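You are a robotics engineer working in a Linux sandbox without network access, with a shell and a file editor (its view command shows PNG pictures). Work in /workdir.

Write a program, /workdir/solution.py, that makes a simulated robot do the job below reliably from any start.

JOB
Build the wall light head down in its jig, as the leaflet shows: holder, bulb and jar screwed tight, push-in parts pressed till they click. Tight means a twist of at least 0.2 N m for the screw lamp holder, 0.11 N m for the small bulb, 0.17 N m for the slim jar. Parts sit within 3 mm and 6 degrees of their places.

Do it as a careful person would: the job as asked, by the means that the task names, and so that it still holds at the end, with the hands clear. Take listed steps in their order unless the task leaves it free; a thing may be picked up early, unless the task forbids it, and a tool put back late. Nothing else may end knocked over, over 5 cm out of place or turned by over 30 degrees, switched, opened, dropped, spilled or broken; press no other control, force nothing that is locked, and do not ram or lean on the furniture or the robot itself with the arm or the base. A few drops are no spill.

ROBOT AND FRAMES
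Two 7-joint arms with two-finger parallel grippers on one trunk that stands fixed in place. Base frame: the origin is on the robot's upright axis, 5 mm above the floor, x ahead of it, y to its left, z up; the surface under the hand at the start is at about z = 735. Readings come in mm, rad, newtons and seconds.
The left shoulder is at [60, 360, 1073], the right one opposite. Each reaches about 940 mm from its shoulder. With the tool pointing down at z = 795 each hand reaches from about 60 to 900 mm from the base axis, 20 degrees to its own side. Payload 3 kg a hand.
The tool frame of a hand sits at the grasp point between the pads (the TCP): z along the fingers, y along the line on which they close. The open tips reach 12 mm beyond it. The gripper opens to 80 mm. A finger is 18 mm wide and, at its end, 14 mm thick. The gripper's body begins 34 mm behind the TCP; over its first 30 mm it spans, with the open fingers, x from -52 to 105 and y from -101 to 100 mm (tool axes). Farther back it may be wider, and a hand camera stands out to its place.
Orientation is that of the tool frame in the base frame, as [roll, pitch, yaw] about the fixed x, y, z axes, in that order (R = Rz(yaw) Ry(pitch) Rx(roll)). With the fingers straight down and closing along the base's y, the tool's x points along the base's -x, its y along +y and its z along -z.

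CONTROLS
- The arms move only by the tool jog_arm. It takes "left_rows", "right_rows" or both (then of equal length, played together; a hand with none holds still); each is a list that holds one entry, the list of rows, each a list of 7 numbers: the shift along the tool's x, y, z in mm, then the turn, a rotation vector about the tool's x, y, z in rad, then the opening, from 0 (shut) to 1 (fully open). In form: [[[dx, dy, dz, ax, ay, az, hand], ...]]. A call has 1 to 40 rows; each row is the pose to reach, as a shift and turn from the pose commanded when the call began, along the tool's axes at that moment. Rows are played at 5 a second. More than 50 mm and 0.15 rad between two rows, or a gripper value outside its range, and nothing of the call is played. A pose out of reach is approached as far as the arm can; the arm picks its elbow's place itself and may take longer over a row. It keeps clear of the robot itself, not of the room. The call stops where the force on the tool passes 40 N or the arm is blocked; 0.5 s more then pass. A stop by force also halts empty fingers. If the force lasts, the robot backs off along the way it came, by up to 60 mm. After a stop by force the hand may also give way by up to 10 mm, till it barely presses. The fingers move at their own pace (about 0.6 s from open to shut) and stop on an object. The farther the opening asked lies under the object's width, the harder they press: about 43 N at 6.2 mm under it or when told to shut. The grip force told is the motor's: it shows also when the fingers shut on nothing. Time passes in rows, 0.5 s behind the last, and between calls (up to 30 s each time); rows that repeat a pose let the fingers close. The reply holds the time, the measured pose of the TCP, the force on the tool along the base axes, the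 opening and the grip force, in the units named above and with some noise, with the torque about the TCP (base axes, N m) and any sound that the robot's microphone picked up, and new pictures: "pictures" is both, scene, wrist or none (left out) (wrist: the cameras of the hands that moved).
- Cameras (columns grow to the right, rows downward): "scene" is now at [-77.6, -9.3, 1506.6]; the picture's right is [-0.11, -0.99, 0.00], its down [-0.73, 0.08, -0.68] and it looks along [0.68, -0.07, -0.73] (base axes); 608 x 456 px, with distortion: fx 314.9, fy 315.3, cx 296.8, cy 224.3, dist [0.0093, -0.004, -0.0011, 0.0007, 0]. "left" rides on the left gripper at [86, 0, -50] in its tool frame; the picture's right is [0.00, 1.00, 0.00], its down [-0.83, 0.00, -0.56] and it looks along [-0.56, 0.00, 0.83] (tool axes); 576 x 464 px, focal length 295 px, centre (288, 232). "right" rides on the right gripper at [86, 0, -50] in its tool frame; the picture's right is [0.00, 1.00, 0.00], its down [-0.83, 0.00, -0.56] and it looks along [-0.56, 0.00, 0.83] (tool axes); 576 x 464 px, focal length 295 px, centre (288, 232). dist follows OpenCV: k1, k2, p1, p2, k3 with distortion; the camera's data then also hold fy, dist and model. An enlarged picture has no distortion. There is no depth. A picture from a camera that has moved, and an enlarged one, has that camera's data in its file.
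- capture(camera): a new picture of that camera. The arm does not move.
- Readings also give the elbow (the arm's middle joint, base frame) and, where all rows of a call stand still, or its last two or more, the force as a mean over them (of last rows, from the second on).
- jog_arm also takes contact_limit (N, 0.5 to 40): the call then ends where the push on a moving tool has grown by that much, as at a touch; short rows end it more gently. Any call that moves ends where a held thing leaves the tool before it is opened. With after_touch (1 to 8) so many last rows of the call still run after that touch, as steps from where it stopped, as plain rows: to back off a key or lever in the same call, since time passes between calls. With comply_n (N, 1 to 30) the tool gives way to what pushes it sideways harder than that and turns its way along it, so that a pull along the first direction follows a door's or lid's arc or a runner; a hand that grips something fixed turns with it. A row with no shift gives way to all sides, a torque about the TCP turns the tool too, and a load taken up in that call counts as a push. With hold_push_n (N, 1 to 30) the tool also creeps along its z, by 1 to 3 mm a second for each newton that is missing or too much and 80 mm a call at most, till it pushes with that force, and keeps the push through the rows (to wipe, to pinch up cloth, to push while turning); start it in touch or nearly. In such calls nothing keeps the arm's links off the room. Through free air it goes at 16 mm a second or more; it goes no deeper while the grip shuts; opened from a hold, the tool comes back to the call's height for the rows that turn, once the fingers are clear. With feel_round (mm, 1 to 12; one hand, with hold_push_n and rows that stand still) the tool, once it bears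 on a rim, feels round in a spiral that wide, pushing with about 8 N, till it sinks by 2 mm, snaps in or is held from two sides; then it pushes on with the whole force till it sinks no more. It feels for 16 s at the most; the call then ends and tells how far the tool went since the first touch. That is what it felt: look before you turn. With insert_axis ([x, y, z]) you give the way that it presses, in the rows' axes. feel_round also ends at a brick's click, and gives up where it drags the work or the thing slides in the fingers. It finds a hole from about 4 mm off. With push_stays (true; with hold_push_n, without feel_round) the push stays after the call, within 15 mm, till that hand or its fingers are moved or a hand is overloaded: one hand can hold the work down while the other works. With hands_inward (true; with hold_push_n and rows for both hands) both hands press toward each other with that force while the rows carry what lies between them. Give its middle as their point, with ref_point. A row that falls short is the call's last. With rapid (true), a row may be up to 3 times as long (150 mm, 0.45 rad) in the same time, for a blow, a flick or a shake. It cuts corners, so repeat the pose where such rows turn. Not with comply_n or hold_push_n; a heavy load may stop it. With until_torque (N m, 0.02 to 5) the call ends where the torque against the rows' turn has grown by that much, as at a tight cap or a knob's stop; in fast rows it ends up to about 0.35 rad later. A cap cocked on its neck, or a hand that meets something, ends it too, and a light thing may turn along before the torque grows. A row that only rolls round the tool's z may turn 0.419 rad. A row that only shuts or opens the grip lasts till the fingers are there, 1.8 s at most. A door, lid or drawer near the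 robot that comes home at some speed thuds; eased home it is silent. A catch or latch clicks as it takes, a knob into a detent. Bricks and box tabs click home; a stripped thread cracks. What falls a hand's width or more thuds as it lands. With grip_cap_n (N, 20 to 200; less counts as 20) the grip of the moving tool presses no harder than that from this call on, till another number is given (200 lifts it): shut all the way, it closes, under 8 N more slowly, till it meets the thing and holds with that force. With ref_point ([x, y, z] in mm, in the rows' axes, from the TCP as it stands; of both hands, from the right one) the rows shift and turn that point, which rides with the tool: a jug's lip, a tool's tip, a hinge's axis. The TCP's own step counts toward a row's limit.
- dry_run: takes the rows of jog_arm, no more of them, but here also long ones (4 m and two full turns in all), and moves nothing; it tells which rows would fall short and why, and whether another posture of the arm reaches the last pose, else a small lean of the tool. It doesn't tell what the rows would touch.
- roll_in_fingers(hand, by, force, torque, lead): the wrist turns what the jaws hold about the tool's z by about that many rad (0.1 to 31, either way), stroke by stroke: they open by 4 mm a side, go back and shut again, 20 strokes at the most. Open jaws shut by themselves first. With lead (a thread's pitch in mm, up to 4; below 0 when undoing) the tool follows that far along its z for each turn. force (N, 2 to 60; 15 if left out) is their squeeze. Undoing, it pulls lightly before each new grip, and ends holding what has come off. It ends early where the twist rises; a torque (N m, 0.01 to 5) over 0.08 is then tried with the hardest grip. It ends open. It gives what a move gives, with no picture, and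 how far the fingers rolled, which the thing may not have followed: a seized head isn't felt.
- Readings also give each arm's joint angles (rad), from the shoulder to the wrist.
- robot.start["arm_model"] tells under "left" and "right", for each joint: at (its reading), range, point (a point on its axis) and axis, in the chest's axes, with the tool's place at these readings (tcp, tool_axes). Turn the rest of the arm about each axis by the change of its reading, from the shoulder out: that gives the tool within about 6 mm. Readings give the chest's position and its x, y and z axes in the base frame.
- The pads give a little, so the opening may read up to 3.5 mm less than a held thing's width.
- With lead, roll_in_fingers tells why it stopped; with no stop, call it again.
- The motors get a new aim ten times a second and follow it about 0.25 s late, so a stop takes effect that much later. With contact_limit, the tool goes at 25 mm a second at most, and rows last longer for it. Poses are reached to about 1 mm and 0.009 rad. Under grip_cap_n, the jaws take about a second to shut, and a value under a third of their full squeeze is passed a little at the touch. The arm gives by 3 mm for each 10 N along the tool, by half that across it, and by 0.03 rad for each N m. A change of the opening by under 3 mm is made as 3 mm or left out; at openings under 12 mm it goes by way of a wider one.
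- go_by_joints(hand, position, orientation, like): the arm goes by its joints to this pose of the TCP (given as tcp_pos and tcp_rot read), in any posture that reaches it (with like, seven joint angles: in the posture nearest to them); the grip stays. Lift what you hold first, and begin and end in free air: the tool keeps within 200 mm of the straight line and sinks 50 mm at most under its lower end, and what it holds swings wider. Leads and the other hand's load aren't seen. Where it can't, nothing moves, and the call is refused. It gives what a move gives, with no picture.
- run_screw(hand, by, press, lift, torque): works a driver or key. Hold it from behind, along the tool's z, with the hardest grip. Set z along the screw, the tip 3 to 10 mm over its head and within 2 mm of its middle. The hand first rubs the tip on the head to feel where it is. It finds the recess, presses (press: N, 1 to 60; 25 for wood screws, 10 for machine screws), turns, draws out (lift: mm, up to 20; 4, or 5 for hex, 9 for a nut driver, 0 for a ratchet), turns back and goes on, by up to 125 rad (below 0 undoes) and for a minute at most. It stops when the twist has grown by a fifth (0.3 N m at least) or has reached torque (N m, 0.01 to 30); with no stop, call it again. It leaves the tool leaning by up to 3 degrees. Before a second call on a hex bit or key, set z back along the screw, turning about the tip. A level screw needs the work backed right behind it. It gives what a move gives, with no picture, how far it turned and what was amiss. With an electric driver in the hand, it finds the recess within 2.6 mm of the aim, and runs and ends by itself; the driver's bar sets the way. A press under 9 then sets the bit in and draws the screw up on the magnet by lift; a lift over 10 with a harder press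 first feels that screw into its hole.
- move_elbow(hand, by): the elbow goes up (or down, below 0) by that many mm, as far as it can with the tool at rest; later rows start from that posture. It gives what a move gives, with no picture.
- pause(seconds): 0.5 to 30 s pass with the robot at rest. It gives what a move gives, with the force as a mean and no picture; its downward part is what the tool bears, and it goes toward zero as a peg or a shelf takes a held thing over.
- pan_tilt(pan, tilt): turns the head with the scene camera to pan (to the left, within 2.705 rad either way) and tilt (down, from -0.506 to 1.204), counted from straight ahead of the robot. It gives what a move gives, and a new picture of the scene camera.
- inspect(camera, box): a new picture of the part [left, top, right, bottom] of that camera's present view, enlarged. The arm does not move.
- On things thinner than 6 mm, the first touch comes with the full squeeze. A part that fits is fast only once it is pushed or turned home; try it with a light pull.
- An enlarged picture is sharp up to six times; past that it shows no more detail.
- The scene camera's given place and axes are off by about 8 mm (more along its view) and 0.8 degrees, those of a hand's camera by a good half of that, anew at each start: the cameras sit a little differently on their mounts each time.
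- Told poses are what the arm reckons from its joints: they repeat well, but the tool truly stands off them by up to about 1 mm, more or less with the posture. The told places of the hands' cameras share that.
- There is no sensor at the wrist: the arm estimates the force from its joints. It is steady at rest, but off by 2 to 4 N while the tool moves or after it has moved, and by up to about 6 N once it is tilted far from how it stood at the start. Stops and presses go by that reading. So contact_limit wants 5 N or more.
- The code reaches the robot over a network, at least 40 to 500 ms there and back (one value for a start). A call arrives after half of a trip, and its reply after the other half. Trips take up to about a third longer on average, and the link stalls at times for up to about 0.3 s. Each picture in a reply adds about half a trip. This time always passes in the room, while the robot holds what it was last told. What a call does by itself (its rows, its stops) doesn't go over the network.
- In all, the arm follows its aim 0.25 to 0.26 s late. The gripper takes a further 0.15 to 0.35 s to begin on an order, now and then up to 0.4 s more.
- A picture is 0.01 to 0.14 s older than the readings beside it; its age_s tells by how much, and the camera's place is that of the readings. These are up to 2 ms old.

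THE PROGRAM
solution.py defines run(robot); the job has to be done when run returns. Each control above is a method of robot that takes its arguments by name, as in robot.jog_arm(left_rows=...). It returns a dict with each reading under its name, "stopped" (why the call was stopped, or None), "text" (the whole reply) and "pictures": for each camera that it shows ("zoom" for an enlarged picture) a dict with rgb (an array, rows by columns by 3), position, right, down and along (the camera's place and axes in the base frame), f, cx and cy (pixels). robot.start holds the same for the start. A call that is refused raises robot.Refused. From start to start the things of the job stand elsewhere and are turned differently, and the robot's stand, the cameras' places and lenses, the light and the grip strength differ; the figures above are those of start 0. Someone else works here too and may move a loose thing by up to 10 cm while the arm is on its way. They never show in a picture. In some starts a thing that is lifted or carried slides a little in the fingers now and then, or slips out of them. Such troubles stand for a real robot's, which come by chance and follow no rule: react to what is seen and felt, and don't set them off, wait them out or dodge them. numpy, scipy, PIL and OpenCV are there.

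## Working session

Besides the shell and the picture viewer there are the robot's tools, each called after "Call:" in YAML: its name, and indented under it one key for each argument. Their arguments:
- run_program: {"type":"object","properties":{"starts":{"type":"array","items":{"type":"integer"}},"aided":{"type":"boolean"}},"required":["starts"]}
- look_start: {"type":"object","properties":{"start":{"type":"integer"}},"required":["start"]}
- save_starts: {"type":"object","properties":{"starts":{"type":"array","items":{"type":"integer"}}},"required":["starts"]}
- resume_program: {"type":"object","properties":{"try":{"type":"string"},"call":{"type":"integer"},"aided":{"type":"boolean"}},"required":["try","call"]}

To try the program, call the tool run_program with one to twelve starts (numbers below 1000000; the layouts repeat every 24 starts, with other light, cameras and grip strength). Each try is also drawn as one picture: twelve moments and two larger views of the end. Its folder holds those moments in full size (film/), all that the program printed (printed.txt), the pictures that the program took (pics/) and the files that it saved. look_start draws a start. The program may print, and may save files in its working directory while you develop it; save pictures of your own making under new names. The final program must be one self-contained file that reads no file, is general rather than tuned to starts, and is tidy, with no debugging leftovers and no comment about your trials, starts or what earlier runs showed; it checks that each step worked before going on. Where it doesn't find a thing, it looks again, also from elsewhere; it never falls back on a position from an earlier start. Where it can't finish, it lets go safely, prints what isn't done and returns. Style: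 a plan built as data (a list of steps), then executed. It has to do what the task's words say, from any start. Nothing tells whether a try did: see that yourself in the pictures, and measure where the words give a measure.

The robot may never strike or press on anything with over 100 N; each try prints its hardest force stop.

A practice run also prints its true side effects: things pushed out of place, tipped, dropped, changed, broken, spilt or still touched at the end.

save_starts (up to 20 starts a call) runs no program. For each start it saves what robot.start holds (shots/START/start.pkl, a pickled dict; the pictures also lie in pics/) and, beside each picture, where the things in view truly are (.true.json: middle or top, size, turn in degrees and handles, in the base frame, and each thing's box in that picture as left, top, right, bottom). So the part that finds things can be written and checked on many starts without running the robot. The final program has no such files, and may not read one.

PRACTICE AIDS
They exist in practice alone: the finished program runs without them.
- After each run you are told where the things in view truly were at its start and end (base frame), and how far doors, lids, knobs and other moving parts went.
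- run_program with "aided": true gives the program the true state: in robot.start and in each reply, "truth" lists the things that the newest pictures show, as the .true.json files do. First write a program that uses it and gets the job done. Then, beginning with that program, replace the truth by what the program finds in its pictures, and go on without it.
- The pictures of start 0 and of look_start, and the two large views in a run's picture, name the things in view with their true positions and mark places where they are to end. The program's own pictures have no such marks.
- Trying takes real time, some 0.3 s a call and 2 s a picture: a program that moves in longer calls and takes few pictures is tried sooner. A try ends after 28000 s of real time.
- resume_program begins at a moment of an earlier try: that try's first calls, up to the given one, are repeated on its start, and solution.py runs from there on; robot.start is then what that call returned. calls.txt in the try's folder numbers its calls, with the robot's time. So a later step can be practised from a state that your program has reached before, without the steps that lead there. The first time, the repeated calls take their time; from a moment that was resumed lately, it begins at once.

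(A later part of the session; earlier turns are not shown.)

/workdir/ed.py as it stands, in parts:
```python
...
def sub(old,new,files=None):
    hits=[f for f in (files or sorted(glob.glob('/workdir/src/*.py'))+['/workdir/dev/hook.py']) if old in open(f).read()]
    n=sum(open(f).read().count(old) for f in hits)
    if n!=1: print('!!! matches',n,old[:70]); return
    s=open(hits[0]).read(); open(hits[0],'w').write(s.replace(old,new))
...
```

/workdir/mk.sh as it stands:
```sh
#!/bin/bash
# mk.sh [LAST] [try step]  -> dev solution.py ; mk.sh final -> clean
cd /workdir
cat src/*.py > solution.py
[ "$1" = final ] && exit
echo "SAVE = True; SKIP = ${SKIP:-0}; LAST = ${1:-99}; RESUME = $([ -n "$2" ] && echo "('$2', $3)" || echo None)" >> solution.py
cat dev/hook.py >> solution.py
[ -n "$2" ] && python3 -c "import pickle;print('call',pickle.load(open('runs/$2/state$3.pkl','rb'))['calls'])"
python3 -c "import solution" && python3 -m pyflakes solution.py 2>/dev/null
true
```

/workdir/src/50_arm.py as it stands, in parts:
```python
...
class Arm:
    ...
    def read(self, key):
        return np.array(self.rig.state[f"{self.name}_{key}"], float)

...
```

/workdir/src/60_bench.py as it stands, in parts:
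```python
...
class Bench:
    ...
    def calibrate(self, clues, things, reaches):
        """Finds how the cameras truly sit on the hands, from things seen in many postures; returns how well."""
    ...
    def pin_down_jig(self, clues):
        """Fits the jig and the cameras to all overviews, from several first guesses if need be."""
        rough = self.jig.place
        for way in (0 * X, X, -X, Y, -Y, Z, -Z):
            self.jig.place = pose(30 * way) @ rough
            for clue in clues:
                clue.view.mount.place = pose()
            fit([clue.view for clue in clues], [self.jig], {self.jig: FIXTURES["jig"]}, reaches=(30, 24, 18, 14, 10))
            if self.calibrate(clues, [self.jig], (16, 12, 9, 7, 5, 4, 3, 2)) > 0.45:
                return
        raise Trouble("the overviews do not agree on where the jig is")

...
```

```bash
cd /workdir && cat src/50_arm.py src/70_hands.py; cat dev/c2.py
```

```text
# ---------------------------------------------------------------- the arms

PALM = Shape(Block(WHITE, (-22, 22), (-101, 101), (-64, -34)), Block(WHITE, (-32, 32), (-103, 103), (-108, -64)),
             Block(BLACK, (-53, -22), (-16, 16), (-80, -42)), Block(BLACK, (70, 106), (-22, 22), (-82, -38)),
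             Block(BLACK, (30, 95), (-20, 20), (-115, -78)),
             Lathe(WHITE, [(0, -260), (48, -260), (48, -108), (0, -108)]), step=5)
FINGER = Shape(Block(BLACK, (-9, 9), (0, 14), (-6, 12)), Block(WHITE, (-10.5, 10.5), (3, 20), (-18, -6)),
               Block(WHITE, (-10.5, 10.5), (6, 26), (-34, -18)), step=2)
OCTAGON = np.array([(0, -1), (0.42, -1), (1, -0.42), (1, 0.42), (0.42, 1), (0, 1)])
BALL, BERTH = (Shape(Lathe(WHITE, radius * OCTAGON), step=radius / 4.7) for radius in (66, 100))
WIDEST = 80.0
ROW_SHIFT, ROW_TURN, ROW_DROP = 45.0, 0.14, 18.0


def divide(start, goal, step=ROW_SHIFT, angle=ROW_TURN):
    """Evenly spaced poses on the straight way from start to goal."""
    count = int(np.ceil(max(np.divide(gap(start, goal), (step, angle)).max(), 1)))
    return [between(start, goal, (k + 1) / count) for k in range(count)]


def paced(poses, pace):
    """As few rows as trace the way through the poses, at a share of the greatest speed and slower on the way down."""
    fine = [step for a, b in zip(poses, poses[1:]) for step in divide(a, b, 4, 0.02)]
    rows = [poses[0]]
    for here, ahead in zip(fine, fine[1:]):
        if np.greater([*gap(rows[-1], ahead), (rows[-1] - ahead)[2, 3]], (pace * ROW_SHIFT, ROW_TURN, ROW_DROP)).any():
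            rows.append(here)
    return rows[1:] + fine[-1:] * 2


def joined(first, second, axis):
    """Two pictures side by side, with the brighter one dimmed to match at the seam."""
    gain = np.median((np.take(first, -1, axis) + 1.0) / (np.take(second, 0, axis) + 1.0), axis=0)
    return np.concatenate([first * np.minimum(1 / gain, 1), second * np.minimum(gain, 1)], axis=axis)


def hand_at(tool, width):
    aside = shift(y=width / 2)
    return [Thing("finger", FINGER, tool @ aside), Thing("finger", FINGER, tool @ turn(PI * Z) @ aside),
            Thing("palm", PALM, tool)]


class Rig:
    """The robot with its newest readings; fastened is set when a part is heard to click or felt to be tight."""

    def __init__(self, robot):
        self.robot, self.state = robot, dict(robot.start)
        self.left, self.right = self.arms = Arm(self, "left", 1), Arm(self, "right", -1)
        self.left.other, self.right.other = self.right, self.left
        self.fastened = False

    def call(self, control, **arguments):
        holds = [arm.hold if arm.held else None for arm in self.arms]
        try:
            reply = getattr(self.robot, control)(**arguments)
            self.state.update(reply)
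        except self.robot.Refused as refusal:
            raise Trouble(f"{control} was refused: {refusal}") from refusal
        finally:
            for arm, hold in zip(self.arms, holds):
                if f"{arm.name}_rows" in arguments or arguments.get("hand") == arm.name:
                    arm.take_note(hold)
        self.fastened |= any(sign in reply["text"] for sign in ("snap", "click", "rose to the torque asked"))
        for arm in self.arms:
            told = f"({arm.name} hand): the held thing left" in reply["text"]
            if arm.held and (told or arm.width < max(arm.held_width - 9, 0.8)):
                raise Dropped(f"the {arm.held.name} slipped out of the {arm.name} hand")
        return reply


class Arm:
    """One arm with its gripper and its camera."""

    def __init__(self, rig, name, side):
        self.rig, self.name, self.side = rig, name, side
        chest = pose(rig.state["chest position"], Rotation.from_matrix(np.array(rig.state["chest axes"]).T).as_matrix())
        self.chain = Chain(rig.state["arm_model"][name], chest)
        self.opening, self.other, self.mount = WIDEST, None, Offset()
        self.aim, self.held, self.held_width = self.pose, None, 0.0
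        self.shunned = []  # tool poses at which the present step went wrong
        self.first = View(rig.state["pictures"][name], self.mount, Offset(), [])
        self.told = inv(self.pose) @ self.first.told

    def read(self, key):
        return np.array(self.rig.state[f"{self.name}_{key}"], float)

    @property
    def pose(self):
        return pose(self.read("tcp_pos"), Rotation.from_euler("xyz", self.read("tcp_rot")).as_matrix())

    @property
    def joints(self):
        return self.read("joint angles")

    @property
    def twist(self):
        return abs(self.joints[2])

    @property
    def width(self):
        return float(self.read("grip_width"))

    @property
    def eye(self):
        return (self.pose @ self.told)[:3, 3]

    @property
    def hold(self):
        """The tool's pose in the frame of the thing that it holds."""
        return inv(self.held.place) @ self.pose

    def links(self, tool, joints, ball=BALL):
        """Balls that cover the arm from its foot to the hand."""
        (own,), (points,), (axes,) = self.chain.forward(joints)
        upper = [*np.linspace(points[1] - 200 * Z, points[1], 3), *np.linspace(points[1], points[3], 4)[1:-1]]
        lower = [*np.linspace(points[3], points[5], 6)[:-1], points[5] + 45 * axes[5], points[5] - 45 * axes[5],
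                 apply(own, -245 * Z)]
        return [Thing("arm", ball, pose(middle)) for middle in [*upper, *lower + (tool - own)[:3, 3]]]

    def ground(self):
        """What the other arm has to keep off: this one, with a wide berth round its elbow and forearm."""
        return self.body() + self.links(self.pose, self.joints, BERTH)[4:]

    def body(self, tool=None, joints=None):
        """The forearm, the hand and what it holds: as they stand, or with the tool at the given pose."""
        tool, joints = self.pose if tool is None else tool, self.joints if joints is None else joints
        carried = [self.held.at(tool @ inv(self.hold))] if self.held else []
        return hand_at(tool, max(self.width, self.opening)) + carried + self.links(tool, joints)

    def crosses(self, tool, joints):
        """Whether the arm would lie over or under the other one."""
        own, other = (np.array([part.middle[:2] for part in parts]) for parts in
                      (self.body(tool, joints), self.other.links(self.other.pose, self.other.joints)))
        return np.linalg.norm(own[:, None] - other, axis=2).min() < 150

    def aimed(self, eye, bearing, tilt):
        """The tool pose that puts the camera at eye, facing the bearing; tilt makes it look more steeply down."""
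        axes = turn(bearing * Z) @ turn(tilt * Y) @ DOWN
        return pose(eye - axes[:3, :3] @ self.told[:3, 3], axes)

    def rows(self, poses):
        steps = [inv(self.aim) @ goal for goal in poses]
        return {f"{self.name}_rows": [[[*step[:3, 3].tolist(), *rotvec(step).tolist(), float(self.opening / WIDEST)]
                                       for step in steps]]}

    def would_meet(self, poses):
        """Whether the robot itself is in the way."""
        return "would meet" in self.rig.robot.dry_run(**self.rows(poses[:40]))["text"]

    def play(self, poses, **options):
        """Moves through the poses; returns the last reply."""
        for first in range(0, len(poses), 40):
            batch = poses[first:first + 40]
            rows, self.aim = self.rows(batch), batch[-1]
            reply = self.rig.call("jog_arm", **rows, **options)
            if reply["stopped"]:
                break
        return reply

    def take_note(self, hold):
        """After a call: reckons what pose is commanded, which the joints' friction hides, and where the load is."""
        close = np.less(gap(self.aim, self.pose), (1.6, 0.015)).all()
        self.aim = between(self.pose, self.aim, 0.65 * close)
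        if self.held:
            self.held.place = self.pose @ inv(hold)

    def follow(self, poses, **options):
        reply = self.play(poses, **options)
        if reply["stopped"] or (np.array(gap(self.pose, poses[-1])) > (15, 0.1)).any():
            raise Trouble(f"the {self.name} hand fell short: {reply['stopped']}")

    def line(self, goal, step=20):
        self.follow(divide(self.aim, goal, step))

    def creep(self, goal, way):
        """Comes up to goal along a direction, in ever shorter legs till the tool is well on that line."""
        for back in (2.5, 1.2, 0.5, 0):
            self.line(pose(-back * way) @ goal, 10)
            if norm(np.cross((goal - self.pose)[:3, 3], way)) < 0.4 or self.read("ft_force") @ way < -8:
                break

    def probe(self, goal, force=7, step=4):
        """Moves towards goal till something is touched; returns how far it still is."""
        self.play(divide(self.aim, goal, step), contact_limit=force)
        return gap(self.pose, goal)[0]

    def grip(self, opening):
        self.opening = min(opening, WIDEST)
        self.play([self.aim] * 3)

    def raise_elbow(self):
        """Brings the elbow back over the line from shoulder to wrist if it has swung aside."""
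        shoulder, elbow, wrist = self.chain.forward(self.joints)[1][0, 1::2]
        if abs((elbow - shoulder) @ unit(np.cross(Z, wrist - shoulder))) > 70:
            self.rig.call("move_elbow", hand=self.name, by=100)

    def untwist(self):
        """Turns the upper arm back if it has rolled far about itself; the empty hand needs free air for that."""
        if self.twist > 0.9 and not self.held:
            (posture,), _ = self.chain.solve(self.pose)
            with suppress(Trouble):
                self.rig.call("go_by_joints", hand=self.name, position=self.read("tcp_pos").tolist(),
                              orientation=self.read("tcp_rot").tolist(), like=posture.tolist())

    def sweep(self, goal, joints):
        """Poses and postures on a straight line to a goal and its posture, turning the way that the joints allow."""
        count = max(gap(self.pose, goal)[0] / 25, np.abs(joints - self.joints).max() / 0.2)
        shares = np.linspace(0, 1, int(count) + 2)[:, None]
        postures = self.joints + shares * (joints - self.joints)
        poses = self.chain.forward(postures)[0]
        poses[:, :3, 3] = self.pose[:3, 3] + shares * (goal - self.pose)[:3, 3]
        poses[0], poses[-1] = self.pose, goal
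        return poses, postures

    def view(self, picture, slack):
        hands = [piece for arm in self.rig.arms for piece in hand_at(arm.pose, arm.width)]
        return View(picture, self.mount, slack, hands)

    def enlarge(self, box):
        return self.rig.call("inspect", camera=self.name, box=[int(edge) for edge in box])["pictures"]["zoom"]

    def overview(self):
        """All that the camera sees, put together from four enlarged quarters."""
        half = self.first.size // 2
        tiles = [[self.enlarge([*half * (i, j), *half * (i + 1, j + 1)]) for i in (0, 1)] for j in (0, 1)]
        upper, lower = (joined(left["rgb"], right["rgb"], 1) for left, right in tiles)
        return self.view({**tiles[0][0], "rgb": joined(upper, lower, 0)}, Offset())

    def close_ups(self, *balls):
        """Enlarged pictures of those balls, each a middle and a radius, that lie in the camera's field."""
        views, slack, size = [], Offset(), self.first.size
        for point, radius in balls:
            local = apply(inv(self.pose @ self.told @ self.mount.place), point)
            half = size * np.clip(self.first.f * radius * norm(local) / max(local[2], 1) ** 2 / size[1], 1 / 11.5, 0.5)
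            if local[2] > 20 and self.first.inside(self.first.pixels(local), -half[1] / 2):
                middle = np.clip(self.first.pixels(local), half, size - half)
                views.append(self.view(self.enlarge([*middle - half, *middle + half]), slack))
        return views


# ---------------------------------------------------------------- getting about and looking

MARGIN, TRUNK_CLEARANCE = 18.0, 200.0

# Where the left camera stands from the jig for an overview, its bearing and its tilt; the right one mirrors them.
OUTLOOKS = [((-210, 130, 380), 0, 0.35), ((-270, 0, 250), 0, -0.45), ((-25, -150, 300), 1.4, 0),
            ((-20, 0, 330), 0, 0.5), ((60, 36, 300), -2.6, 0.2), ((-25, 150, 300), -1.4, 0),
            ((-30, 400, 330), -1.4, 0), ((-30, 300, 380), 0, 0.15), ((-210, 330, 380), 0, 0.4)]


def outward(bearing, elevation):
    return (turn(bearing * Z) @ turn(-elevation * Y))[:3, 0]


class Hands:
    """Takes the hands from place to place clear of everything, and looks with their cameras."""

    def __init__(self, rig, bench):
        self.rig, self.bench = rig, bench

    def obstacles(self):
        return self.bench.besides(*(arm.held for arm in self.rig.arms))

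    def route(self, arm, goal):
        """A way to goal over all that stands between; None if it is out of reach or the other arm is in the way."""
        (posture,), (cost,) = arm.chain.solve(goal)
        if np.isinf(cost):
            return None
        poses, postures = arm.sweep(goal, posture)
        obstacles = [thing for thing in self.obstacles() if thing.shape is not SURROUNDINGS]
        other = arm.other.ground() + self.bench.surroundings
        for tool, joints in zip(poses, postures):
            while room_between(arm.body(tool, joints), obstacles, MARGIN) < MARGIN:
                tool[2, 3] += 15
        heights = cv2.dilate(poses[:, 2, 3].copy(), np.ones(3)).ravel()
        poses[:, 2, 3] = np.minimum(np.maximum.accumulate(heights), np.maximum.accumulate(heights[::-1])[::-1])
        rooms = [room_between(arm.body(tool, joints), other, MARGIN) for tool, joints in zip(poses, postures)]
        rows = paced([arm.pose, *poses, goal], 0.6 if arm.held else 1.0)
        tight = min(rooms) < max(min(rooms[0], rooms[-1]) - 6, min(rooms[0], 4))
        return None if tight or arm.would_meet(rows) else rows

    def travel(self, arm, goal):
        """Takes a hand to goal; the other one makes room if it is empty."""
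        route = self.route(arm, goal)
        if not arm.other.held and (route is None or arm.crosses(goal, arm.chain.solve(goal)[0])):
            self.park(arm.other)
            route = self.route(arm, goal)
        if route is None:
            self.park(arm)
            route = self.route(arm, goal)
        self.drive(arm, route)

    def drive(self, arm, route):
        """Follows a route with the elbow up, in legs that are the shorter the nearer the elbow is to the wall."""
        if route is None:
            raise Trouble(f"there is no free way for the {arm.name} hand")
        while route:
            arm.raise_elbow()
            room = min([thing.distance(arm.read("elbow")[None], 900) for thing in self.bench.surroundings], default=200)
            count = max(3, int((room - 100) / 20))
            arm.follow(route[:count])
            route = route[count:]

    def parking(self, arm):
        aside = max([400, *(arm.side * jig.place[1, 3] + 520 for jig in self.bench.named("jig"))])
        return arm.aimed(np.array([430, arm.side * aside, self.bench.height + 380]), 0, 0.2)

    def park(self, arm):
        """Takes a hand to its own side, edging away from the other arm first where that is needed."""
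        if gap(arm.pose, self.parking(arm))[0] < 10:
            return
        route = self.route(arm, self.parking(arm))
        for way in (arm.side * Y, -arm.pose[:3, 2], Z, X, arm.side * Y, Z):
            escape = route is None and self.route(arm, pose(90 * way) @ arm.pose)
            if escape:
                self.drive(arm, escape)
                route = self.route(arm, self.parking(arm))
        self.drive(arm, route)
        arm.untwist()

    def ease_arms(self):
        for arm in self.rig.arms:
            if arm.twist > 1.5 and not arm.held:
                with suppress(Trouble):
                    self.park(arm)

    def overview(self, arm, eye, bearing, tilt):
        """The clues in an overview from about there; none if the arm cannot get there."""
        inward = unit((arm.chain.points[0] - eye) * (1, 1, 0))
        goals = [arm.aimed(eye + way * inward, bearing, tilt) for way in (0, 50, -50, 100, -100)]
        costs = arm.chain.solve(goals)[1] + 0.7 * np.arange(len(goals))
        if np.isinf(costs.min()):
            return []
        try:
            self.travel(arm, goals[costs.argmin()])
        except Trouble:
            return []
        return [Clues(arm.overview())]

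    def find_jig(self):
        for arm in self.rig.arms:
            self.park(arm)
        for x, arm in itertools.product((420, 520), self.rig.arms):
            clues = self.overview(arm, np.array([x, arm.side * 120, self.bench.height + 390]), 0, 0.3)
            if clues and self.bench.find("jig", clues, (620, 0), (230, 280)):
                return
        raise Trouble("the jig was not found")

    def survey(self):
        """The clues in overviews of the whole table, taken with both cameras."""
        clues = []
        for arm in self.rig.arms:
            self.park(arm.other)
            for eye, bearing, tilt in OUTLOOKS:
                eye = self.bench.jig.place[:3, 3] + np.multiply(eye, (1, arm.side, 1))
                clues += self.overview(arm, eye, arm.side * bearing, tilt)
        return clues

    def vantages(self, arm, points, eyes, distances):
        """Tool poses and postures that show the points from another side than the eyes do, the best first."""
        target, hiding = points.mean(axis=0), self.bench.things + arm.other.body()[:3]
        spots = []
        for bearing, elevation, far in itertools.product(spread(0, 2 * PI, PI / 7), (0.25, 0.55, 0.95), distances):
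            out = outward(bearing, elevation)
            across = min([norm(np.cross(out, unit(eye - target))) for eye in eyes], default=1)
            if (target + far * out)[0] > TRUNK_CLEARANCE:
                spots.append((in_sight(target + far * out, points, hiding).mean() * min(across, 0.9) * (1 - far / 2000)
                              * (1 - 0.4 * abs(elevation - 0.55)), bearing, elevation, far))
        spots = sorted(spots, reverse=True)[:50]
        goals, costs, rolls = [], [], (0, 0.9, -0.9, 1.8, -1.8, PI)
        for (worth, bearing, elevation, far), roll, dip in itertools.product(spots, rolls, (0, 0.4)):
            facing = turn(bearing * Z) @ turn(-(elevation + PI / 2) * Y) @ turn((roll - PI / 2) * Z) @ turn(dip * X)
            goals.append(pose(target + far * outward(bearing, elevation), facing) @ inv(arm.told))
            costs.append(5 * (1 - worth / max(spots[0][0], 0.01)))
        postures, effort = arm.chain.solve(goals)
        costs = costs + effort + 0.25 * np.abs(postures - arm.joints).max(axis=1)
        return [(goals[k], postures[k]) for k in costs.argsort() if np.isfinite(costs[k])]

    def watch(self, arm, points, eyes=(), keep_out=()):
        """Takes an empty hand to where its camera shows the points well; tells whether there is such a place."""
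        obstacles = self.obstacles() + arm.other.ground() + list(keep_out)
        free = (goal for distances in ((210, 310), (430,), (560,))
                for goal, joints in self.vantages(arm, points[sample(len(points), 40)], eyes, distances)
                if not arm.crosses(goal, joints) and room_between(arm.body(goal, joints), obstacles, 27) >= 27)
        for goal in itertools.islice(free, 12):
            with suppress(Trouble):
                self.drive(arm, self.route(arm, goal))
                return True
        return False

    def close_ups(self, arm, thing, count, views=()):
        """Adds close-ups of a thing from so many more sides to the views."""
        views = list(views)
        for _ in range(count):
            if self.watch(arm, apply(thing.place, thing.shape.points), [view.camera[:3, 3] for view in views]):
                views += arm.close_ups((thing.middle, thing.shape.radius + 12))
        return views

    def nearer(self, point):
        return min(self.rig.arms, key=lambda arm: norm(point - arm.chain.points[0]))
exec(open('/workdir/dev/lab.py').read())
rng=np.random.default_rng(int(sys.argv[1])); C=namedtuple('C','view')
for rn in [f.split('/')[1] for f in sorted(glob.glob('runs/02[0146]*/found.pkl'))][int(sys.argv[1])::2]:
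    V,M,j0=survey_of(rn); out=[]; ref=None
    for k in range(7):
        b=Bench(); d=unit(rng.normal(size=3))*40; sh=[]
        b.things=[Thing('jig',SHAPES['jig'],j0 if ref is None else pose(d)@ref@turn(rng.normal()*0.06*Z))]
        cal=b.calibrate; b.calibrate=lambda *a:(sh.append(cal(*a)),sh[-1])[1]
        try: b.pin_down_jig([C(v) for v in V[1:]])
        except Trouble: out.append('FAIL'); continue
        if ref is None: ref=b.jig.place
        out.append('/'.join(f'{100*s:.0f}' for s in sh)+(f' d{gap(ref,b.jig.place)[0]:.1f}' if gap(ref,b.jig.place)[0]>0.5 else ''))
    print(rn,*out,sep=', ',flush=True)
```

```bash
cd /workdir && cat ed.py | head -40 && python3 - <<'E'
exec(open('ed.py').read())
sub("""            if self.calibrate(clues, [self.jig], (16, 12, 9, 7, 5, 4, 3, 2)) > 0.45:
""","""            if self.calibrate(clues, [self.jig], (16, 12, 9, 7, 5, 12, 9, 7, 5, 4, 3, 2)) > 0.5:
""")
E
./mk.sh && (time (timeout 560 python3 dev/c2.py 0 > /tmp/c20.txt 2>&1 & timeout 560 python3 dev/c2.py 1 > /tmp/c21.txt 2>&1; wait)); cat /tmp/c20.txt /tmp/c21.txt
```

```text
import glob
def sub(old,new,files=None):
    hits=[f for f in (files or sorted(glob.glob('/workdir/src/*.py'))+['/workdir/dev/hook.py']) if old in open(f).read()]
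    n=sum(open(f).read().count(old) for f in hits)
    if n!=1: print('!!! matches',n,old[:70]); return
    s=open(hits[0]).read(); open(hits[0],'w').write(s.replace(old,new))
def method(name,new,file=None):
    """replace def name (method or function) by new text"""
    import re
    hits=[(f,m) for f in sorted(glob.glob(f'/workdir/src/{file or ""}*.py')) for m in re.finditer(r'^( *)def '+name+r'\(',open(f).read(),re.M)]
    if len(hits)!=1: print('!!! defs',len(hits),name); return
    f,m=hits[0]; s=open(f).read(); lines=s[m.start():].split('\n'); k=1
    while k<len(lines) and (not lines[k].strip() or len(lines[k])-len(lines[k].lstrip())>len(m.group(1))): k+=1
    while not lines[k-1].strip(): k-=1
    rest='\n'.join(lines[k:])
    open(f,'w').write(s[:m.start()]+(new.strip('\n')+'\n'+rest if new else rest.lstrip('\n')))
020_start48, 70, 70, 70, 71, 14/70, 70, 71
020_start50, 73, 73, 73, 73, 15/7/73, 73, 21/18/18/73
020_start53, 71, 71, 69, 71, 71, 71, 71
020_start62, 72, 20/72, 17/72, 71, 72, 71, 72
021_start52, 71, 72, 72, 19/12/71, 18/71, 71, 71
021_start59, 68, 16/68, 68, 68, 68, 68, 68
021_start64, 64, 64, 19/5/65, 18/17/64, 64, 65, 65
021_start71, 75, 20/14/75, 21/75, 75, 18/14/75, 11/18/9/12/75, 19/75
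024_start54, 67, 67, 67, 67, 67, 17/67, 67
024_start57, 65, 9/8/9/12/65, 65, 65, 9/14/8/12/65, 18/65, 65
024_start63, 74, 74, 75, 75, 74, 75, 74
024_start67, 71, 71, 71, 71, 19/16/71, 71, 71
026_start68, 62, 63, 62, 63, 62, 63, 19/9/18/20/62
026_start79, 70, 17/16/70, 70, 71, 71, 70, 70
026_start83, 71, 71, 71, 71, 19/71, 71, 71
026_start89, 72, 17/72, 72, 72, 72, 40/17/72, 72
020_start49, 74, 74, 74, 74, 74, 74, 74
020_start51, 68, 68, 68, 68, 17/21/11/68, 68, 17/6/54 d2.0
020_start58, 77, 23/10/13/77, 77, 77, 23/13/18/16/77, 77, 18/77
020_start69, 75, 75, 75, 75, 75, 75, 75
021_start56, 68, 68, 15/14/9/68, 68, 68, 17/9/68, 15/6/68
021_start61, 68, 68, 68, 68, 69, 69, 68
021_start65, 66, 17/7/62 d0.6, 67, 67, 67, 67, 67
021_start74, 73, 18/18/19/73, 73, 73, 73, 73, 18/20/14/73
024_start55, 69, 69, 69, 70, 69, 69, 18/69
024_start60, 63, 63, 63, 63, 63, 18/63, 63
024_start66, 73, 73, 15/6/17/73, 74, 74, 73, 73
024_start70, 67, 67, 67, 67, 17/67, 67, 67
026_start78, 71, 71, 71, 71, 71, 71, 71
026_start80, 70, 70, 14/6/70, 70, 21/7/17/70, 19/6/70, 70
026_start87, 72, 17/9/72, 72, 72, 72, 72, 72
026_start91, 65, 65, 66, 18/15/65, 66, 65, 65
real	2m19.638s
user	4m34.484s
sys	0m0.244s
```

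```bash
cd /workdir && python3 - <<'E'
exec(open('ed.py').read())
sub("""        for way in (0 * X, X, -X, Y, -Y, Z, -Z):
""","""        for needed, way in itertools.product((0.58, 0.45), (0 * X, X, -X, Y, -Y, Z, -Z)):
""")
sub("""4, 3, 2)) > 0.5:""","""4, 3, 2)) > needed:""")
E
./mk.sh && awk 'length>120' src/*.py; python3 -c "
used=set(list(range(21))+[23,24,26,28,30,32,34,35,38,41]+list(range(45,72))+[74,78,79,80,83,87,89,91])
from collections import Counter
print(sorted(Counter(u%24 for u in used).items()))"; df -h /workdir | tail -1
```

```text
[(0, 3), (1, 2), (2, 4), (3, 2), (4, 3), (5, 2), (6, 4), (7, 3), (8, 4), (9, 2), (10, 3), (11, 4), (12, 2), (13, 2), (14, 3), (15, 3), (16, 2), (17, 4), (18, 2), (19, 3), (20, 2), (21, 2), (22, 2), (23, 3)]
/dev/vda        252G   16G   66G  20% /
```

Call:
run_program:
  starts: [104,107,96,97,98,99,100,101]

```text
start 104: the program ran to its end; ended at 1857 s after 1243 calls; force stops 0; side effects: none; picture: runs/027_start104/film.png
truly, at the start (base frame, mm): lamp jig middle [746.0, 114.0, 790.0], turned 110.0 degrees; cone hood middle [764.0, 493.0, 826.0], turned -87.0 degrees; centring disc middle [863.0, 310.0, 758.0], turned 85.0 degrees; centring disc middle [689.0, 303.0, 760.0], turned -61.0 degrees; spacer tube middle [637.0, 417.0, 772.0], turned 11.0 degrees; drilled lid middle [636.0, 513.0, 758.0], turned -87.0 degrees; sealing sleeve middle [586.0, 413.0, 761.0], turned -101.0 degrees; bracket pipe middle [774.0, -113.0, 805.0], turned -90.0 degrees; wall plate middle [656.0, -263.0, 800.0], turned -90.0 degrees; screw lamp holder middle [528.0, 547.0, 764.0], turned 24.0 degrees; small bulb middle [583.0, 306.0, 766.0], turned -123.0 degrees; slim jar middle [809.0, -258.0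, 776.0], turned -91.0 degrees; trim collar middle [651.0, -86.0, 763.0], turned -90.0 degrees; lever connector middle [743.0, -16.0, 754.0], turned 90.0 degrees; lever connector middle [525.0, -88.0, 757.0], turned -178.0 degrees; bracket cover middle [661.0, -193.0, 770.0], turned -90.0 degrees
truly, at the end (base frame, mm): lamp jig middle [746.0, 114.0, 790.0], turned 110.0 degrees; cone hood middle [749.0, 104.0, 835.0], turned -162.0 degrees; centring disc middle [749.0, 104.0, 885.0], turned 39.0 degrees; centring disc middle [749.0, 104.0, 822.0], turned -80.0 degrees; spacer tube middle [749.0, 104.0, 853.0], turned -55.0 degrees; drilled lid middle [749.0, 104.0, 903.0], turned -160.0 degrees; sealing sleeve middle [749.0, 105.0, 909.0], turned -122.0 degrees; bracket pipe middle [741.0, 126.0, 867.0], turned 110.0 degrees; wall plate middle [721.0, 183.0, 861.0], turned 110.0 degrees; screw lamp holder middle [749.0, 104.0, 917.0], turned -85.0 degrees; small bulb middle [749.0, 104.0, 948.0], turned -83.0 degrees; slim jar middle [749.0, 104.0, 946.0], turned 41.0 degrees; trim collar middle [749.0, 104.0, 927.0], turned -124.0 degrees; lever connector middle [712.0, 163.0, 850.0], turned -70.0 degrees; lever connector middle [740.0, 173.0, 851.0], turned -70.0 degrees; bracket cover middle [725.0, 169.0, 865.0], turned 110.0 degrees
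The wall light is built.
step 16 t 1857 cpu 394 MB 400

start 107: the program ran to its end; ended at 2183 s after 1436 calls; force stops 0; side effects: none; picture: runs/027_start107/film.png
truly, at the start (base frame, mm): lamp jig middle [717.0, -158.0, 789.0], turned -47.0 degrees; cone hood middle [756.0, 216.0, 824.0], turned -95.0 degrees; centring disc middle [752.0, 32.0, 759.0], turned 87.0 degrees; centring disc middle [624.0, 25.0, 758.0], turned -17.0 degrees; spacer tube middle [555.0, 219.0, 771.0], turned 62.0 degrees; drilled lid middle [631.0, 254.0, 756.0], turned -95.0 degrees; sealing sleeve middle [586.0, 139.0, 760.0], turned -105.0 degrees; bracket pipe middle [742.0, -379.0, 804.0], turned 17.0 degrees; wall plate middle [599.0, -525.0, 799.0], turned -93.0 degrees; screw lamp holder middle [552.0, 267.0, 762.0], turned -60.0 degrees; small bulb middle [513.0, 102.0, 764.0], turned -90.0 degrees; slim jar middle [712.0, -518.0, 775.0], turned 52.0 degrees; trim collar middle [603.0, -349.0, 761.0], turned -93.0 degrees; lever connector middle [445.0, -464.0, 750.0], turned 168.0 degrees; lever connector middle [502.0, -349.0, 766.0], turned 8.0 degrees; bracket cover middle [577.0, -462.0, 769.0], turned 103.0 degrees
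truly, at the end (base frame, mm): lamp jig middle [717.0, -158.0, 789.0], turned -47.0 degrees; cone hood middle [710.0, -151.0, 833.0], turned -48.0 degrees; centring disc middle [710.0, -151.0, 884.0], turned 69.0 degrees; centring disc middle [710.0, -151.0, 820.0], turned -91.0 degrees; spacer tube middle [710.0, -151.0, 852.0], turned -76.0 degrees; drilled lid middle [710.0, -151.0, 901.0], turned -55.0 degrees; sealing sleeve middle [710.0, -151.0, 908.0], turned -61.0 degrees; bracket pipe middle [726.0, -168.0, 865.0], turned -46.0 degrees; wall plate middle [768.0, -211.0, 859.0], turned -46.0 degrees; screw lamp holder middle [710.0, -151.0, 915.0], turned 18.0 degrees; small bulb middle [710.0, -151.0, 946.0], turned 17.0 degrees; slim jar middle [710.0, -151.0, 945.0], turned 31.0 degrees; trim collar middle [710.0, -151.0, 926.0], turned -100.0 degrees; bracket cover middle [758.0, -200.0, 864.0], turned -46.0 degrees; cable bush middle [748.0, -210.0, 887.0], turned 106.0 degrees; locking peg middle [779.0, -195.0, 877.0], turned 133.0 degrees
The wall light is built.
step 16 t 2183 cpu 382 MB 412

start 96: the program ran to its end; ended at 1942 s after 1201 calls; force stops 0; side effects: none; picture: runs/027_start96/film.png
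truly, at the start (base frame, mm): lamp jig middle [643.0, 19.0, 793.0], turned 43.0 degrees; cone hood middle [739.0, 346.0, 829.0], turned -89.0 degrees; centring disc middle [839.0, 170.0, 760.0], turned -51.0 degrees; centring disc middle [648.0, 199.0, 763.0], turned -89.0 degrees; spacer tube middle [580.0, 285.0, 775.0], turned -149.0 degrees; drilled lid middle [611.0, 372.0, 761.0], turned -89.0 degrees; sealing sleeve middle [536.0, 353.0, 764.0], turned -69.0 degrees; bracket pipe middle [831.0, -289.0, 808.0], turned 39.0 degrees; wall plate middle [653.0, -406.0, 803.0], turned -89.0 degrees; screw lamp holder middle [533.0, 405.0, 767.0], turned -160.0 degrees; small bulb middle [510.0, 221.0, 769.0], turned 107.0 degrees; slim jar middle [845.0, -430.0, 776.0], turned 56.0 degrees; trim collar middle [644.0, -230.0, 766.0], turned -89.0 degrees; lever connector middle [547.0, -210.0, 770.0], turned -89.0 degrees; lever connector middle [522.0, -429.0, 760.0], turned 153.0 degrees; bracket cover middle [656.0, -336.0, 773.0], turned -89.0 degrees
truly, at the end (base frame, mm): lamp jig middle [643.0, 19.0, 793.0], turned 43.0 degrees; cone hood middle [636.0, 12.0, 838.0], turned -138.0 degrees; centring disc middle [636.0, 12.0, 888.0], turned -101.0 degrees; centring disc middle [636.0, 12.0, 825.0], turned -110.0 degrees; spacer tube middle [636.0, 11.0, 856.0], turned 153.0 degrees; drilled lid middle [636.0, 12.0, 906.0], turned -117.0 degrees; sealing sleeve middle [636.0, 12.0, 912.0], turned -82.0 degrees; bracket pipe middle [653.0, 28.0, 869.0], turned 44.0 degrees; wall plate middle [697.0, 69.0, 864.0], turned 44.0 degrees; screw lamp holder middle [636.0, 12.0, 920.0], turned 63.0 degrees; small bulb middle [636.0, 12.0, 950.0], turned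 -121.0 degrees; slim jar middle [636.0, 12.0, 949.0], turned 26.0 degrees; trim collar middle [636.0, 12.0, 930.0], turned -54.0 degrees; lever connector middle [675.0, 69.0, 853.0], turned -136.0 degrees; bracket cover middle [686.0, 60.0, 868.0], turned 44.0 degrees; cable bush middle [696.0, 49.0, 892.0], turned 72.0 degrees
The wall light is built.
step 16 t 1942 cpu 352 MB 413

start 97: the program ran to its end; ended at 2295 s after 1301 calls; force stops 0; side effects: none; picture: runs/027_start97/film.png
truly, at the start (base frame, mm): lamp jig middle [569.0, -39.0, 779.0], turned -88.0 degrees; cone hood middle [618.0, 320.0, 815.0], turned -88.0 degrees; centring disc middle [721.0, 188.0, 746.0], turned -133.0 degrees; centring disc middle [577.0, 170.0, 749.0], turned 68.0 degrees; spacer tube middle [432.0, 214.0, 761.0], turned 78.0 degrees; drilled lid middle [454.0, 381.0, 747.0], turned 72.0 degrees; sealing sleeve middle [423.0, 256.0, 750.0], turned -88.0 degrees; bracket pipe middle [669.0, -274.0, 794.0], turned -176.0 degrees; wall plate middle [557.0, -454.0, 789.0], turned -87.0 degrees; screw lamp holder middle [367.0, 331.0, 749.0], turned -116.0 degrees; small bulb middle [420.0, 51.0, 746.0], turned 88.0 degrees; slim jar middle [413.0, -480.0, 763.0], turned 125.0 degrees; trim collar middle [695.0, -453.0, 752.0], turned -179.0 degrees; lever connector middle [560.0, -271.0, 746.0], turned -11.0 degrees; lever connector middle [483.0, -214.0, 743.0], turned 93.0 degrees; bracket cover middle [559.0, -342.0, 759.0], turned 13.0 degrees
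truly, at the end (base frame, mm): lamp jig middle [569.0, -39.0, 779.0], turned -88.0 degrees; cone hood middle [569.0, -29.0, 824.0], turned -88.0 degrees; centring disc middle [568.0, -29.0, 874.0], turned -162.0 degrees; centring disc middle [568.0, -29.0, 811.0], turned 43.0 degrees; spacer tube middle [569.0, -29.0, 842.0], turned 90.0 degrees; sealing sleeve middle [569.0, -29.0, 898.0], turned -99.0 degrees; bracket pipe middle [569.0, -53.0, 855.0], turned -87.0 degrees; wall plate middle [572.0, -112.0, 850.0], turned -87.0 degrees; small bulb middle [569.0, -30.0, 936.0], turned 116.0 degrees; slim jar middle [569.0, -30.0, 935.0], turned -136.0 degrees; trim collar middle [568.0, -29.0, 916.0], turned -136.0 degrees; lever connector middle [557.0, -98.0, 839.0], turned 93.0 degrees; lever connector middle [587.0, -96.0, 839.0], turned 93.0 degrees; bracket cover middle [572.0, -98.0, 854.0], turned -87.0 degrees; cable bush middle [558.0, -99.0, 878.0], turned -120.0 degrees; lamp body board middle [571.0, -355.0, 745.0], turned -87.0 degrees
The wall light is built.
step 16 t 2294 cpu 369 MB 415

start 98: the program ran to its end; ended at 2079 s after 1457 calls; force stops 0; side effects: none; picture: runs/027_start98/film.png
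truly, at the start (base frame, mm): lamp jig middle [557.0, -106.0, 796.0], turned -70.0 degrees; cone hood middle [671.0, 263.0, 831.0], turned -89.0 degrees; centring disc middle [739.0, 95.0, 766.0], turned 52.0 degrees; centring disc middle [580.0, 116.0, 766.0], turned -89.0 degrees; spacer tube middle [556.0, 188.0, 778.0], turned 76.0 degrees; drilled lid middle [483.0, 293.0, 763.0], turned -119.0 degrees; sealing sleeve middle [488.0, 200.0, 767.0], turned -22.0 degrees; bracket pipe middle [663.0, -326.0, 811.0], turned -121.0 degrees; wall plate middle [516.0, -485.0, 806.0], turned -93.0 degrees; screw lamp holder middle [439.0, 129.0, 769.0], turned 26.0 degrees; small bulb middle [507.0, -3.0, 762.0], turned 111.0 degrees; slim jar middle [681.0, -482.0, 782.0], turned -63.0 degrees; trim collar middle [520.0, -309.0, 768.0], turned -93.0 degrees; lever connector middle [431.0, -494.0, 763.0], turned -7.0 degrees; lever connector middle [438.0, -424.0, 763.0], turned -24.0 degrees; bracket cover middle [530.0, -405.0, 776.0], turned 96.0 degrees
truly, at the end (base frame, mm): lamp jig middle [557.0, -106.0, 796.0], turned -70.0 degrees; cone hood middle [554.0, -96.0, 840.0], turned -160.0 degrees; centring disc middle [554.0, -97.0, 891.0], turned 28.0 degrees; centring disc middle [555.0, -97.0, 827.0], turned -97.0 degrees; spacer tube middle [554.0, -97.0, 859.0], turned 0.0 degrees; drilled lid middle [554.0, -97.0, 908.0], turned -134.0 degrees; sealing sleeve middle [554.0, -96.0, 915.0], turned -39.0 degrees; bracket pipe middle [563.0, -119.0, 872.0], turned -69.0 degrees; wall plate middle [584.0, -175.0, 866.0], turned -69.0 degrees; screw lamp holder middle [554.0, -97.0, 922.0], turned 99.0 degrees; small bulb middle [554.0, -97.0, 953.0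], turned 76.0 degrees; slim jar middle [554.0, -97.0, 951.0], turned 21.0 degrees; trim collar middle [554.0, -97.0, 932.0], turned -103.0 degrees; bracket cover middle [579.0, -162.0, 871.0], turned -69.0 degrees; cable bush middle [566.0, -167.0, 894.0], turned -82.0 degrees; locking peg middle [600.0, -165.0, 884.0], turned -134.0 degrees
The wall light is built.
step 16 t 2079 cpu 456 MB 416

start 99: the program ran to its end; ended at 2374 s after 1342 calls; force stops 0; side effects: none; picture: runs/027_start99/film.png
truly, at the start (base frame, mm): lamp jig middle [576.0, -8.0, 783.0], turned -85.0 degrees; cone hood middle [609.0, 352.0, 818.0], turned -85.0 degrees; centring disc middle [689.0, 153.0, 752.0], turned 83.0 degrees; centring disc middle [565.0, 204.0, 753.0], turned -155.0 degrees; spacer tube middle [386.0, 253.0, 765.0], turned -20.0 degrees; drilled lid middle [464.0, 367.0, 751.0], turned -95.0 degrees; sealing sleeve middle [434.0, 277.0, 754.0], turned -81.0 degrees; bracket pipe middle [737.0, -248.0, 798.0], turned -121.0 degrees; wall plate middle [567.0, -404.0, 793.0], turned -85.0 degrees; screw lamp holder middle [453.0, 210.0, 757.0], turned -61.0 degrees; small bulb middle [376.0, 129.0, 748.0], turned -147.0 degrees; slim jar middle [763.0, -362.0, 765.0], turned 72.0 degrees; trim collar middle [549.0, -203.0, 756.0], turned -100.0 degrees; lever connector middle [470.0, -296.0, 750.0], turned -5.0 degrees; lever connector middle [439.0, -168.0, 747.0], turned 95.0 degrees; bracket cover middle [566.0, -333.0, 763.0], turned -85.0 degrees
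truly, at the end (base frame, mm): lamp jig middle [576.0, -8.0, 783.0], turned -85.0 degrees; cone hood middle [575.0, 2.0, 827.0], turned -85.0 degrees; centring disc middle [574.0, 2.0, 878.0], turned 69.0 degrees; centring disc middle [575.0, 2.0, 814.0], turned -176.0 degrees; drilled lid middle [574.0, 2.0, 896.0], turned -172.0 degrees; bracket pipe middle [577.0, -21.0, 859.0], turned -84.0 degrees; wall plate middle [582.0, -81.0, 854.0], turned -84.0 degrees; slim jar middle [575.0, 1.0, 939.0], turned -107.0 degrees; trim collar middle [574.0, 2.0, 920.0], turned -93.0 degrees; bracket cover middle [581.0, -67.0, 858.0], turned -84.0 degrees; cable bush middle [567.0, -68.0, 881.0], turned 74.0 degrees; locking peg middle [601.0, -76.0, 871.0], turned 14.0 degrees; lamp body board middle [582.0, -303.0, 749.0], turned -86.0 degrees; lamp stack board middle [532.0, 284.0, 759.0], turned -85.0 degrees
The wall light is built.
step 16 t 2373 cpu 371 MB 409

start 100: the program ran to its end; ended at 2424 s after 1392 calls; force stops 0; side effects: none; picture: runs/027_start100/film.png
truly, at the start (base frame, mm): lamp jig middle [544.0, -82.0, 786.0], turned -149.0 degrees; cone hood middle [571.0, 286.0, 822.0], turned -93.0 degrees; centring disc middle [592.0, 90.0, 756.0], turned -165.0 degrees; centring disc middle [468.0, 147.0, 756.0], turned -93.0 degrees; spacer tube middle [474.0, 252.0, 768.0], turned -28.0 degrees; drilled lid middle [438.0, 377.0, 751.0], turned 12.0 degrees; sealing sleeve middle [337.0, 267.0, 757.0], turned 67.0 degrees; bracket pipe middle [589.0, -274.0, 801.0], turned -169.0 degrees; wall plate middle [425.0, -457.0, 796.0], turned -93.0 degrees; screw lamp holder middle [437.0, 313.0, 760.0], turned -122.0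 degrees; small bulb middle [336.0, 122.0, 762.0], turned -161.0 degrees; slim jar middle [427.0, -379.0, 773.0], turned 33.0 degrees; trim collar middle [430.0, -280.0, 759.0], turned -93.0 degrees; lever connector middle [287.0, -279.0, 749.0], turned -177.0 degrees; lever connector middle [309.0, -225.0, 753.0], turned 170.0 degrees; bracket cover middle [286.0, -487.0, 762.0], turned -2.0 degrees
truly, at the end (base frame, mm): lamp jig middle [544.0, -82.0, 786.0], turned -149.0 degrees; cone hood middle [552.0, -77.0, 831.0], turned -150.0 degrees; centring disc middle [552.0, -78.0, 818.0], turned 177.0 degrees; centring disc middle [552.0, -77.0, 881.0], turned -106.0 degrees; spacer tube middle [553.0, -77.0, 849.0], turned -79.0 degrees; bracket pipe middle [532.0, -90.0, 862.0], turned -148.0 degrees; wall plate middle [481.0, -121.0, 857.0], turned -148.0 degrees; slim jar middle [552.0, -77.0, 942.0], turned 6.0 degrees; trim collar middle [552.0, -77.0, 923.0], turned -42.0 degrees; bracket cover middle [493.0, -114.0, 861.0], turned -148.0 degrees; cable bush middle [486.0, -102.0, 885.0], turned -41.0 degrees; locking peg middle [494.0, -136.0, 875.0], turned 19.0 degrees; lamp stack board middle [485.0, 229.0, 762.0], turned -93.0 degrees; lamp body board middle [451.0, -360.0, 752.0], turned -93.0 degrees; jar caddy middle [651.0, -888.0, 754.0], turned -93.0 degrees
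The wall light is built.
step 16 t 2424 cpu 404 MB 419

start 101: the program ran to its end; ended at 1960 s after 1377 calls; force stops 0; side effects: none; picture: runs/027_start101/film.png
truly, at the start (base frame, mm): lamp jig middle [654.0, 51.0, 789.0], turned -94.0 degrees; cone hood middle [739.0, 403.0, 824.0], turned -94.0 degrees; centring disc middle [826.0, 194.0, 755.0], turned 175.0 degrees; centring disc middle [624.0, 276.0, 759.0], turned 81.0 degrees; spacer tube middle [632.0, 426.0, 771.0], turned -23.0 degrees; drilled lid middle [497.0, 430.0, 755.0], turned 68.0 degrees; sealing sleeve middle [539.0, 358.0, 760.0], turned -94.0 degrees; bracket pipe middle [753.0, -146.0, 804.0], turned 73.0 degrees; wall plate middle [585.0, -326.0, 799.0], turned -99.0 degrees; screw lamp holder middle [546.0, 511.0, 753.0], turned 105.0 degrees; small bulb middle [497.0, 234.0, 764.0], turned 115.0 degrees; slim jar middle [701.0, -322.0, 775.0], turned 23.0 degrees; trim collar middle [577.0, -106.0, 762.0], turned -5.0 degrees; lever connector middle [531.0, -221.0, 756.0], turned 22.0 degrees; lever connector middle [468.0, -140.0, 752.0], turned 171.0 degrees; bracket cover middle [601.0, -258.0, 769.0], turned -99.0 degrees
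truly, at the end (base frame, mm): lamp jig middle [654.0, 51.0, 789.0], turned -94.0 degrees; cone hood middle [655.0, 61.0, 833.0], turned -95.0 degrees; centring disc middle [655.0, 61.0, 884.0], turned 140.0 degrees; centring disc middle [655.0, 61.0, 820.0], turned 73.0 degrees; spacer tube middle [655.0, 61.0, 852.0], turned -23.0 degrees; drilled lid middle [655.0, 61.0, 901.0], turned -58.0 degrees; sealing sleeve middle [655.0, 60.0, 908.0], turned -103.0 degrees; bracket pipe middle [654.0, 37.0, 865.0], turned -93.0 degrees; wall plate middle [650.0, -23.0, 859.0], turned -93.0 degrees; screw lamp holder middle [655.0, 60.0, 915.0], turned 104.0 degrees; small bulb middle [655.0, 60.0, 946.0], turned -46.0 degrees; slim jar middle [655.0, 60.0, 944.0], turned -13.0 degrees; trim collar middle [655.0, 60.0, 925.0], turned 16.0 degrees; bracket cover middle [651.0, -9.0, 864.0], turned -93.0 degrees; cable bush middle [637.0, -8.0, 887.0], turned 29.0 degrees; locking peg middle [670.0, -20.0, 877.0], turned 50.0 degrees
The wall light is built.
step 16 t 1960 cpu 425 MB 419
```

```bash
cd /workdir && cat tr && ./tr 027 snap 2>&1 | cut -c1-220 | head -120
```

```text
#!/usr/bin/env python3
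# tr runprefix : per start, per step: troubles and sounds
import sys,re,glob,collections
for f in sorted(glob.glob(f'/workdir/runs/{sys.argv[1]}*/log.txt'),key=lambda f:int(f.split('start')[1].split('/')[0])):
    steps=collections.OrderedDict(); cur='look'
    for l in open(f):
        m=re.search(r'===== step (\d+) (\w+)',l)
        if m: cur=m[1]+m[2][:4]
        ev=steps.setdefault(cur,[])
        m=re.search(r'TROUBLE (\w+) (.*)',l)
        if m and m[1]!='carry_out': ev.append(m[1]+':'+re.sub(r'the |stopped in row \d+ \(\w+ hand\): |; the commanded.*| \(the readings.*?\)|force on the tool passed its ','',m[2])[:70])
        m=re.search(r"'heard': '([^']*)",l)
        if m and (len(sys.argv)>2 or m[1]!='snap'): ev.append(m[1].upper())
        elif re.search(r"STOP.*passed its limit at (\d+)",l): ev.append('F'+re.search(r"limit at (\d+)",l)[1])
        for w in ('lay_down','WOULD MEET','press_home','screw_home','CRASH','push_aside'):
            if re.search(r'^ *\d+ +'+w,l): ev.append(w)
        if 'leant' in l: ev.append('LEANT')
        if ' probed ' in l: ev.append('probe')
    out=[]
    for k,ev in steps.items():
        c=collections.Counter(ev)
        if c['probe']<=1: del c['probe']
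        if c: out.append(k+' '+', '.join(a+(f' x{n}' if n>1 else '') for a,n in c.items()))
    print(f.split('/')[-2][4:],' | '.join(out))
start96 8conn SNAP | 9conn press_home, SNAP | 10cove SNAP | 11grom SNAP | 13pin press_home, SNAP | 16coll press_home, SNAP
start97 8conn WOULD MEET, SNAP | 9conn WOULD MEET, press_home, SNAP | 10cove SNAP | 11grom WOULD MEET x2, SNAP | 13pin press_home, SNAP | 15jar pick_up:jar slipped out of right hand | 16coll press_home, SNAP
start98 look lay_down x2 | 8conn insert:left hand fell short: None x2, SNAP | 9conn lay_down, press_home, SNAP | 10cove SNAP | 11grom SNAP | 12plat probe x2 | 13pin press_home, SNAP | 16coll press_home, SNAP
start99 8conn SNAP | 9conn WOULD MEET, probe x29, insert:connector did not find its seat x2, lay_down, press_home, SNAP | 10cove SNAP | 11grom SNAP | 13pin press_home, SNAP | 16coll press_home, SNAP
start100 8conn SNAP | 9conn WOULD MEET x2, take:there is no free way for left hand, press_home, SNAP | 10cove probe x3, SNAP | 11grom take:fingers did not close on grommet as they should, probe x2, SNAP | 12plat probe x4
start101 look lay_down | 6slee take:sleeve is no longer where it was | 8conn SNAP | 9conn press_home, SNAP | 10cove SNAP | 11grom lay_down, SNAP | 13pin probe x6, press_home, SNAP | 16coll press_home, SNAP
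start104 look lay_down x2 | 8conn SNAP | 9conn press_home, SNAP | 10cove SNAP | 11grom SNAP | 13pin probe x2, press_home, SNAP | 16coll press_home, SNAP
start107 look lay_down | 8conn SNAP | 9conn lay_down, press_home, SNAP | 10cove SNAP | 11grom lay_down, SNAP | 12plat probe x3 | 13pin probe x2, press_home, SNAP | 15jar screw_home | 16coll press_home, SNAP
```

View /workdir/runs/027_start104/film.png

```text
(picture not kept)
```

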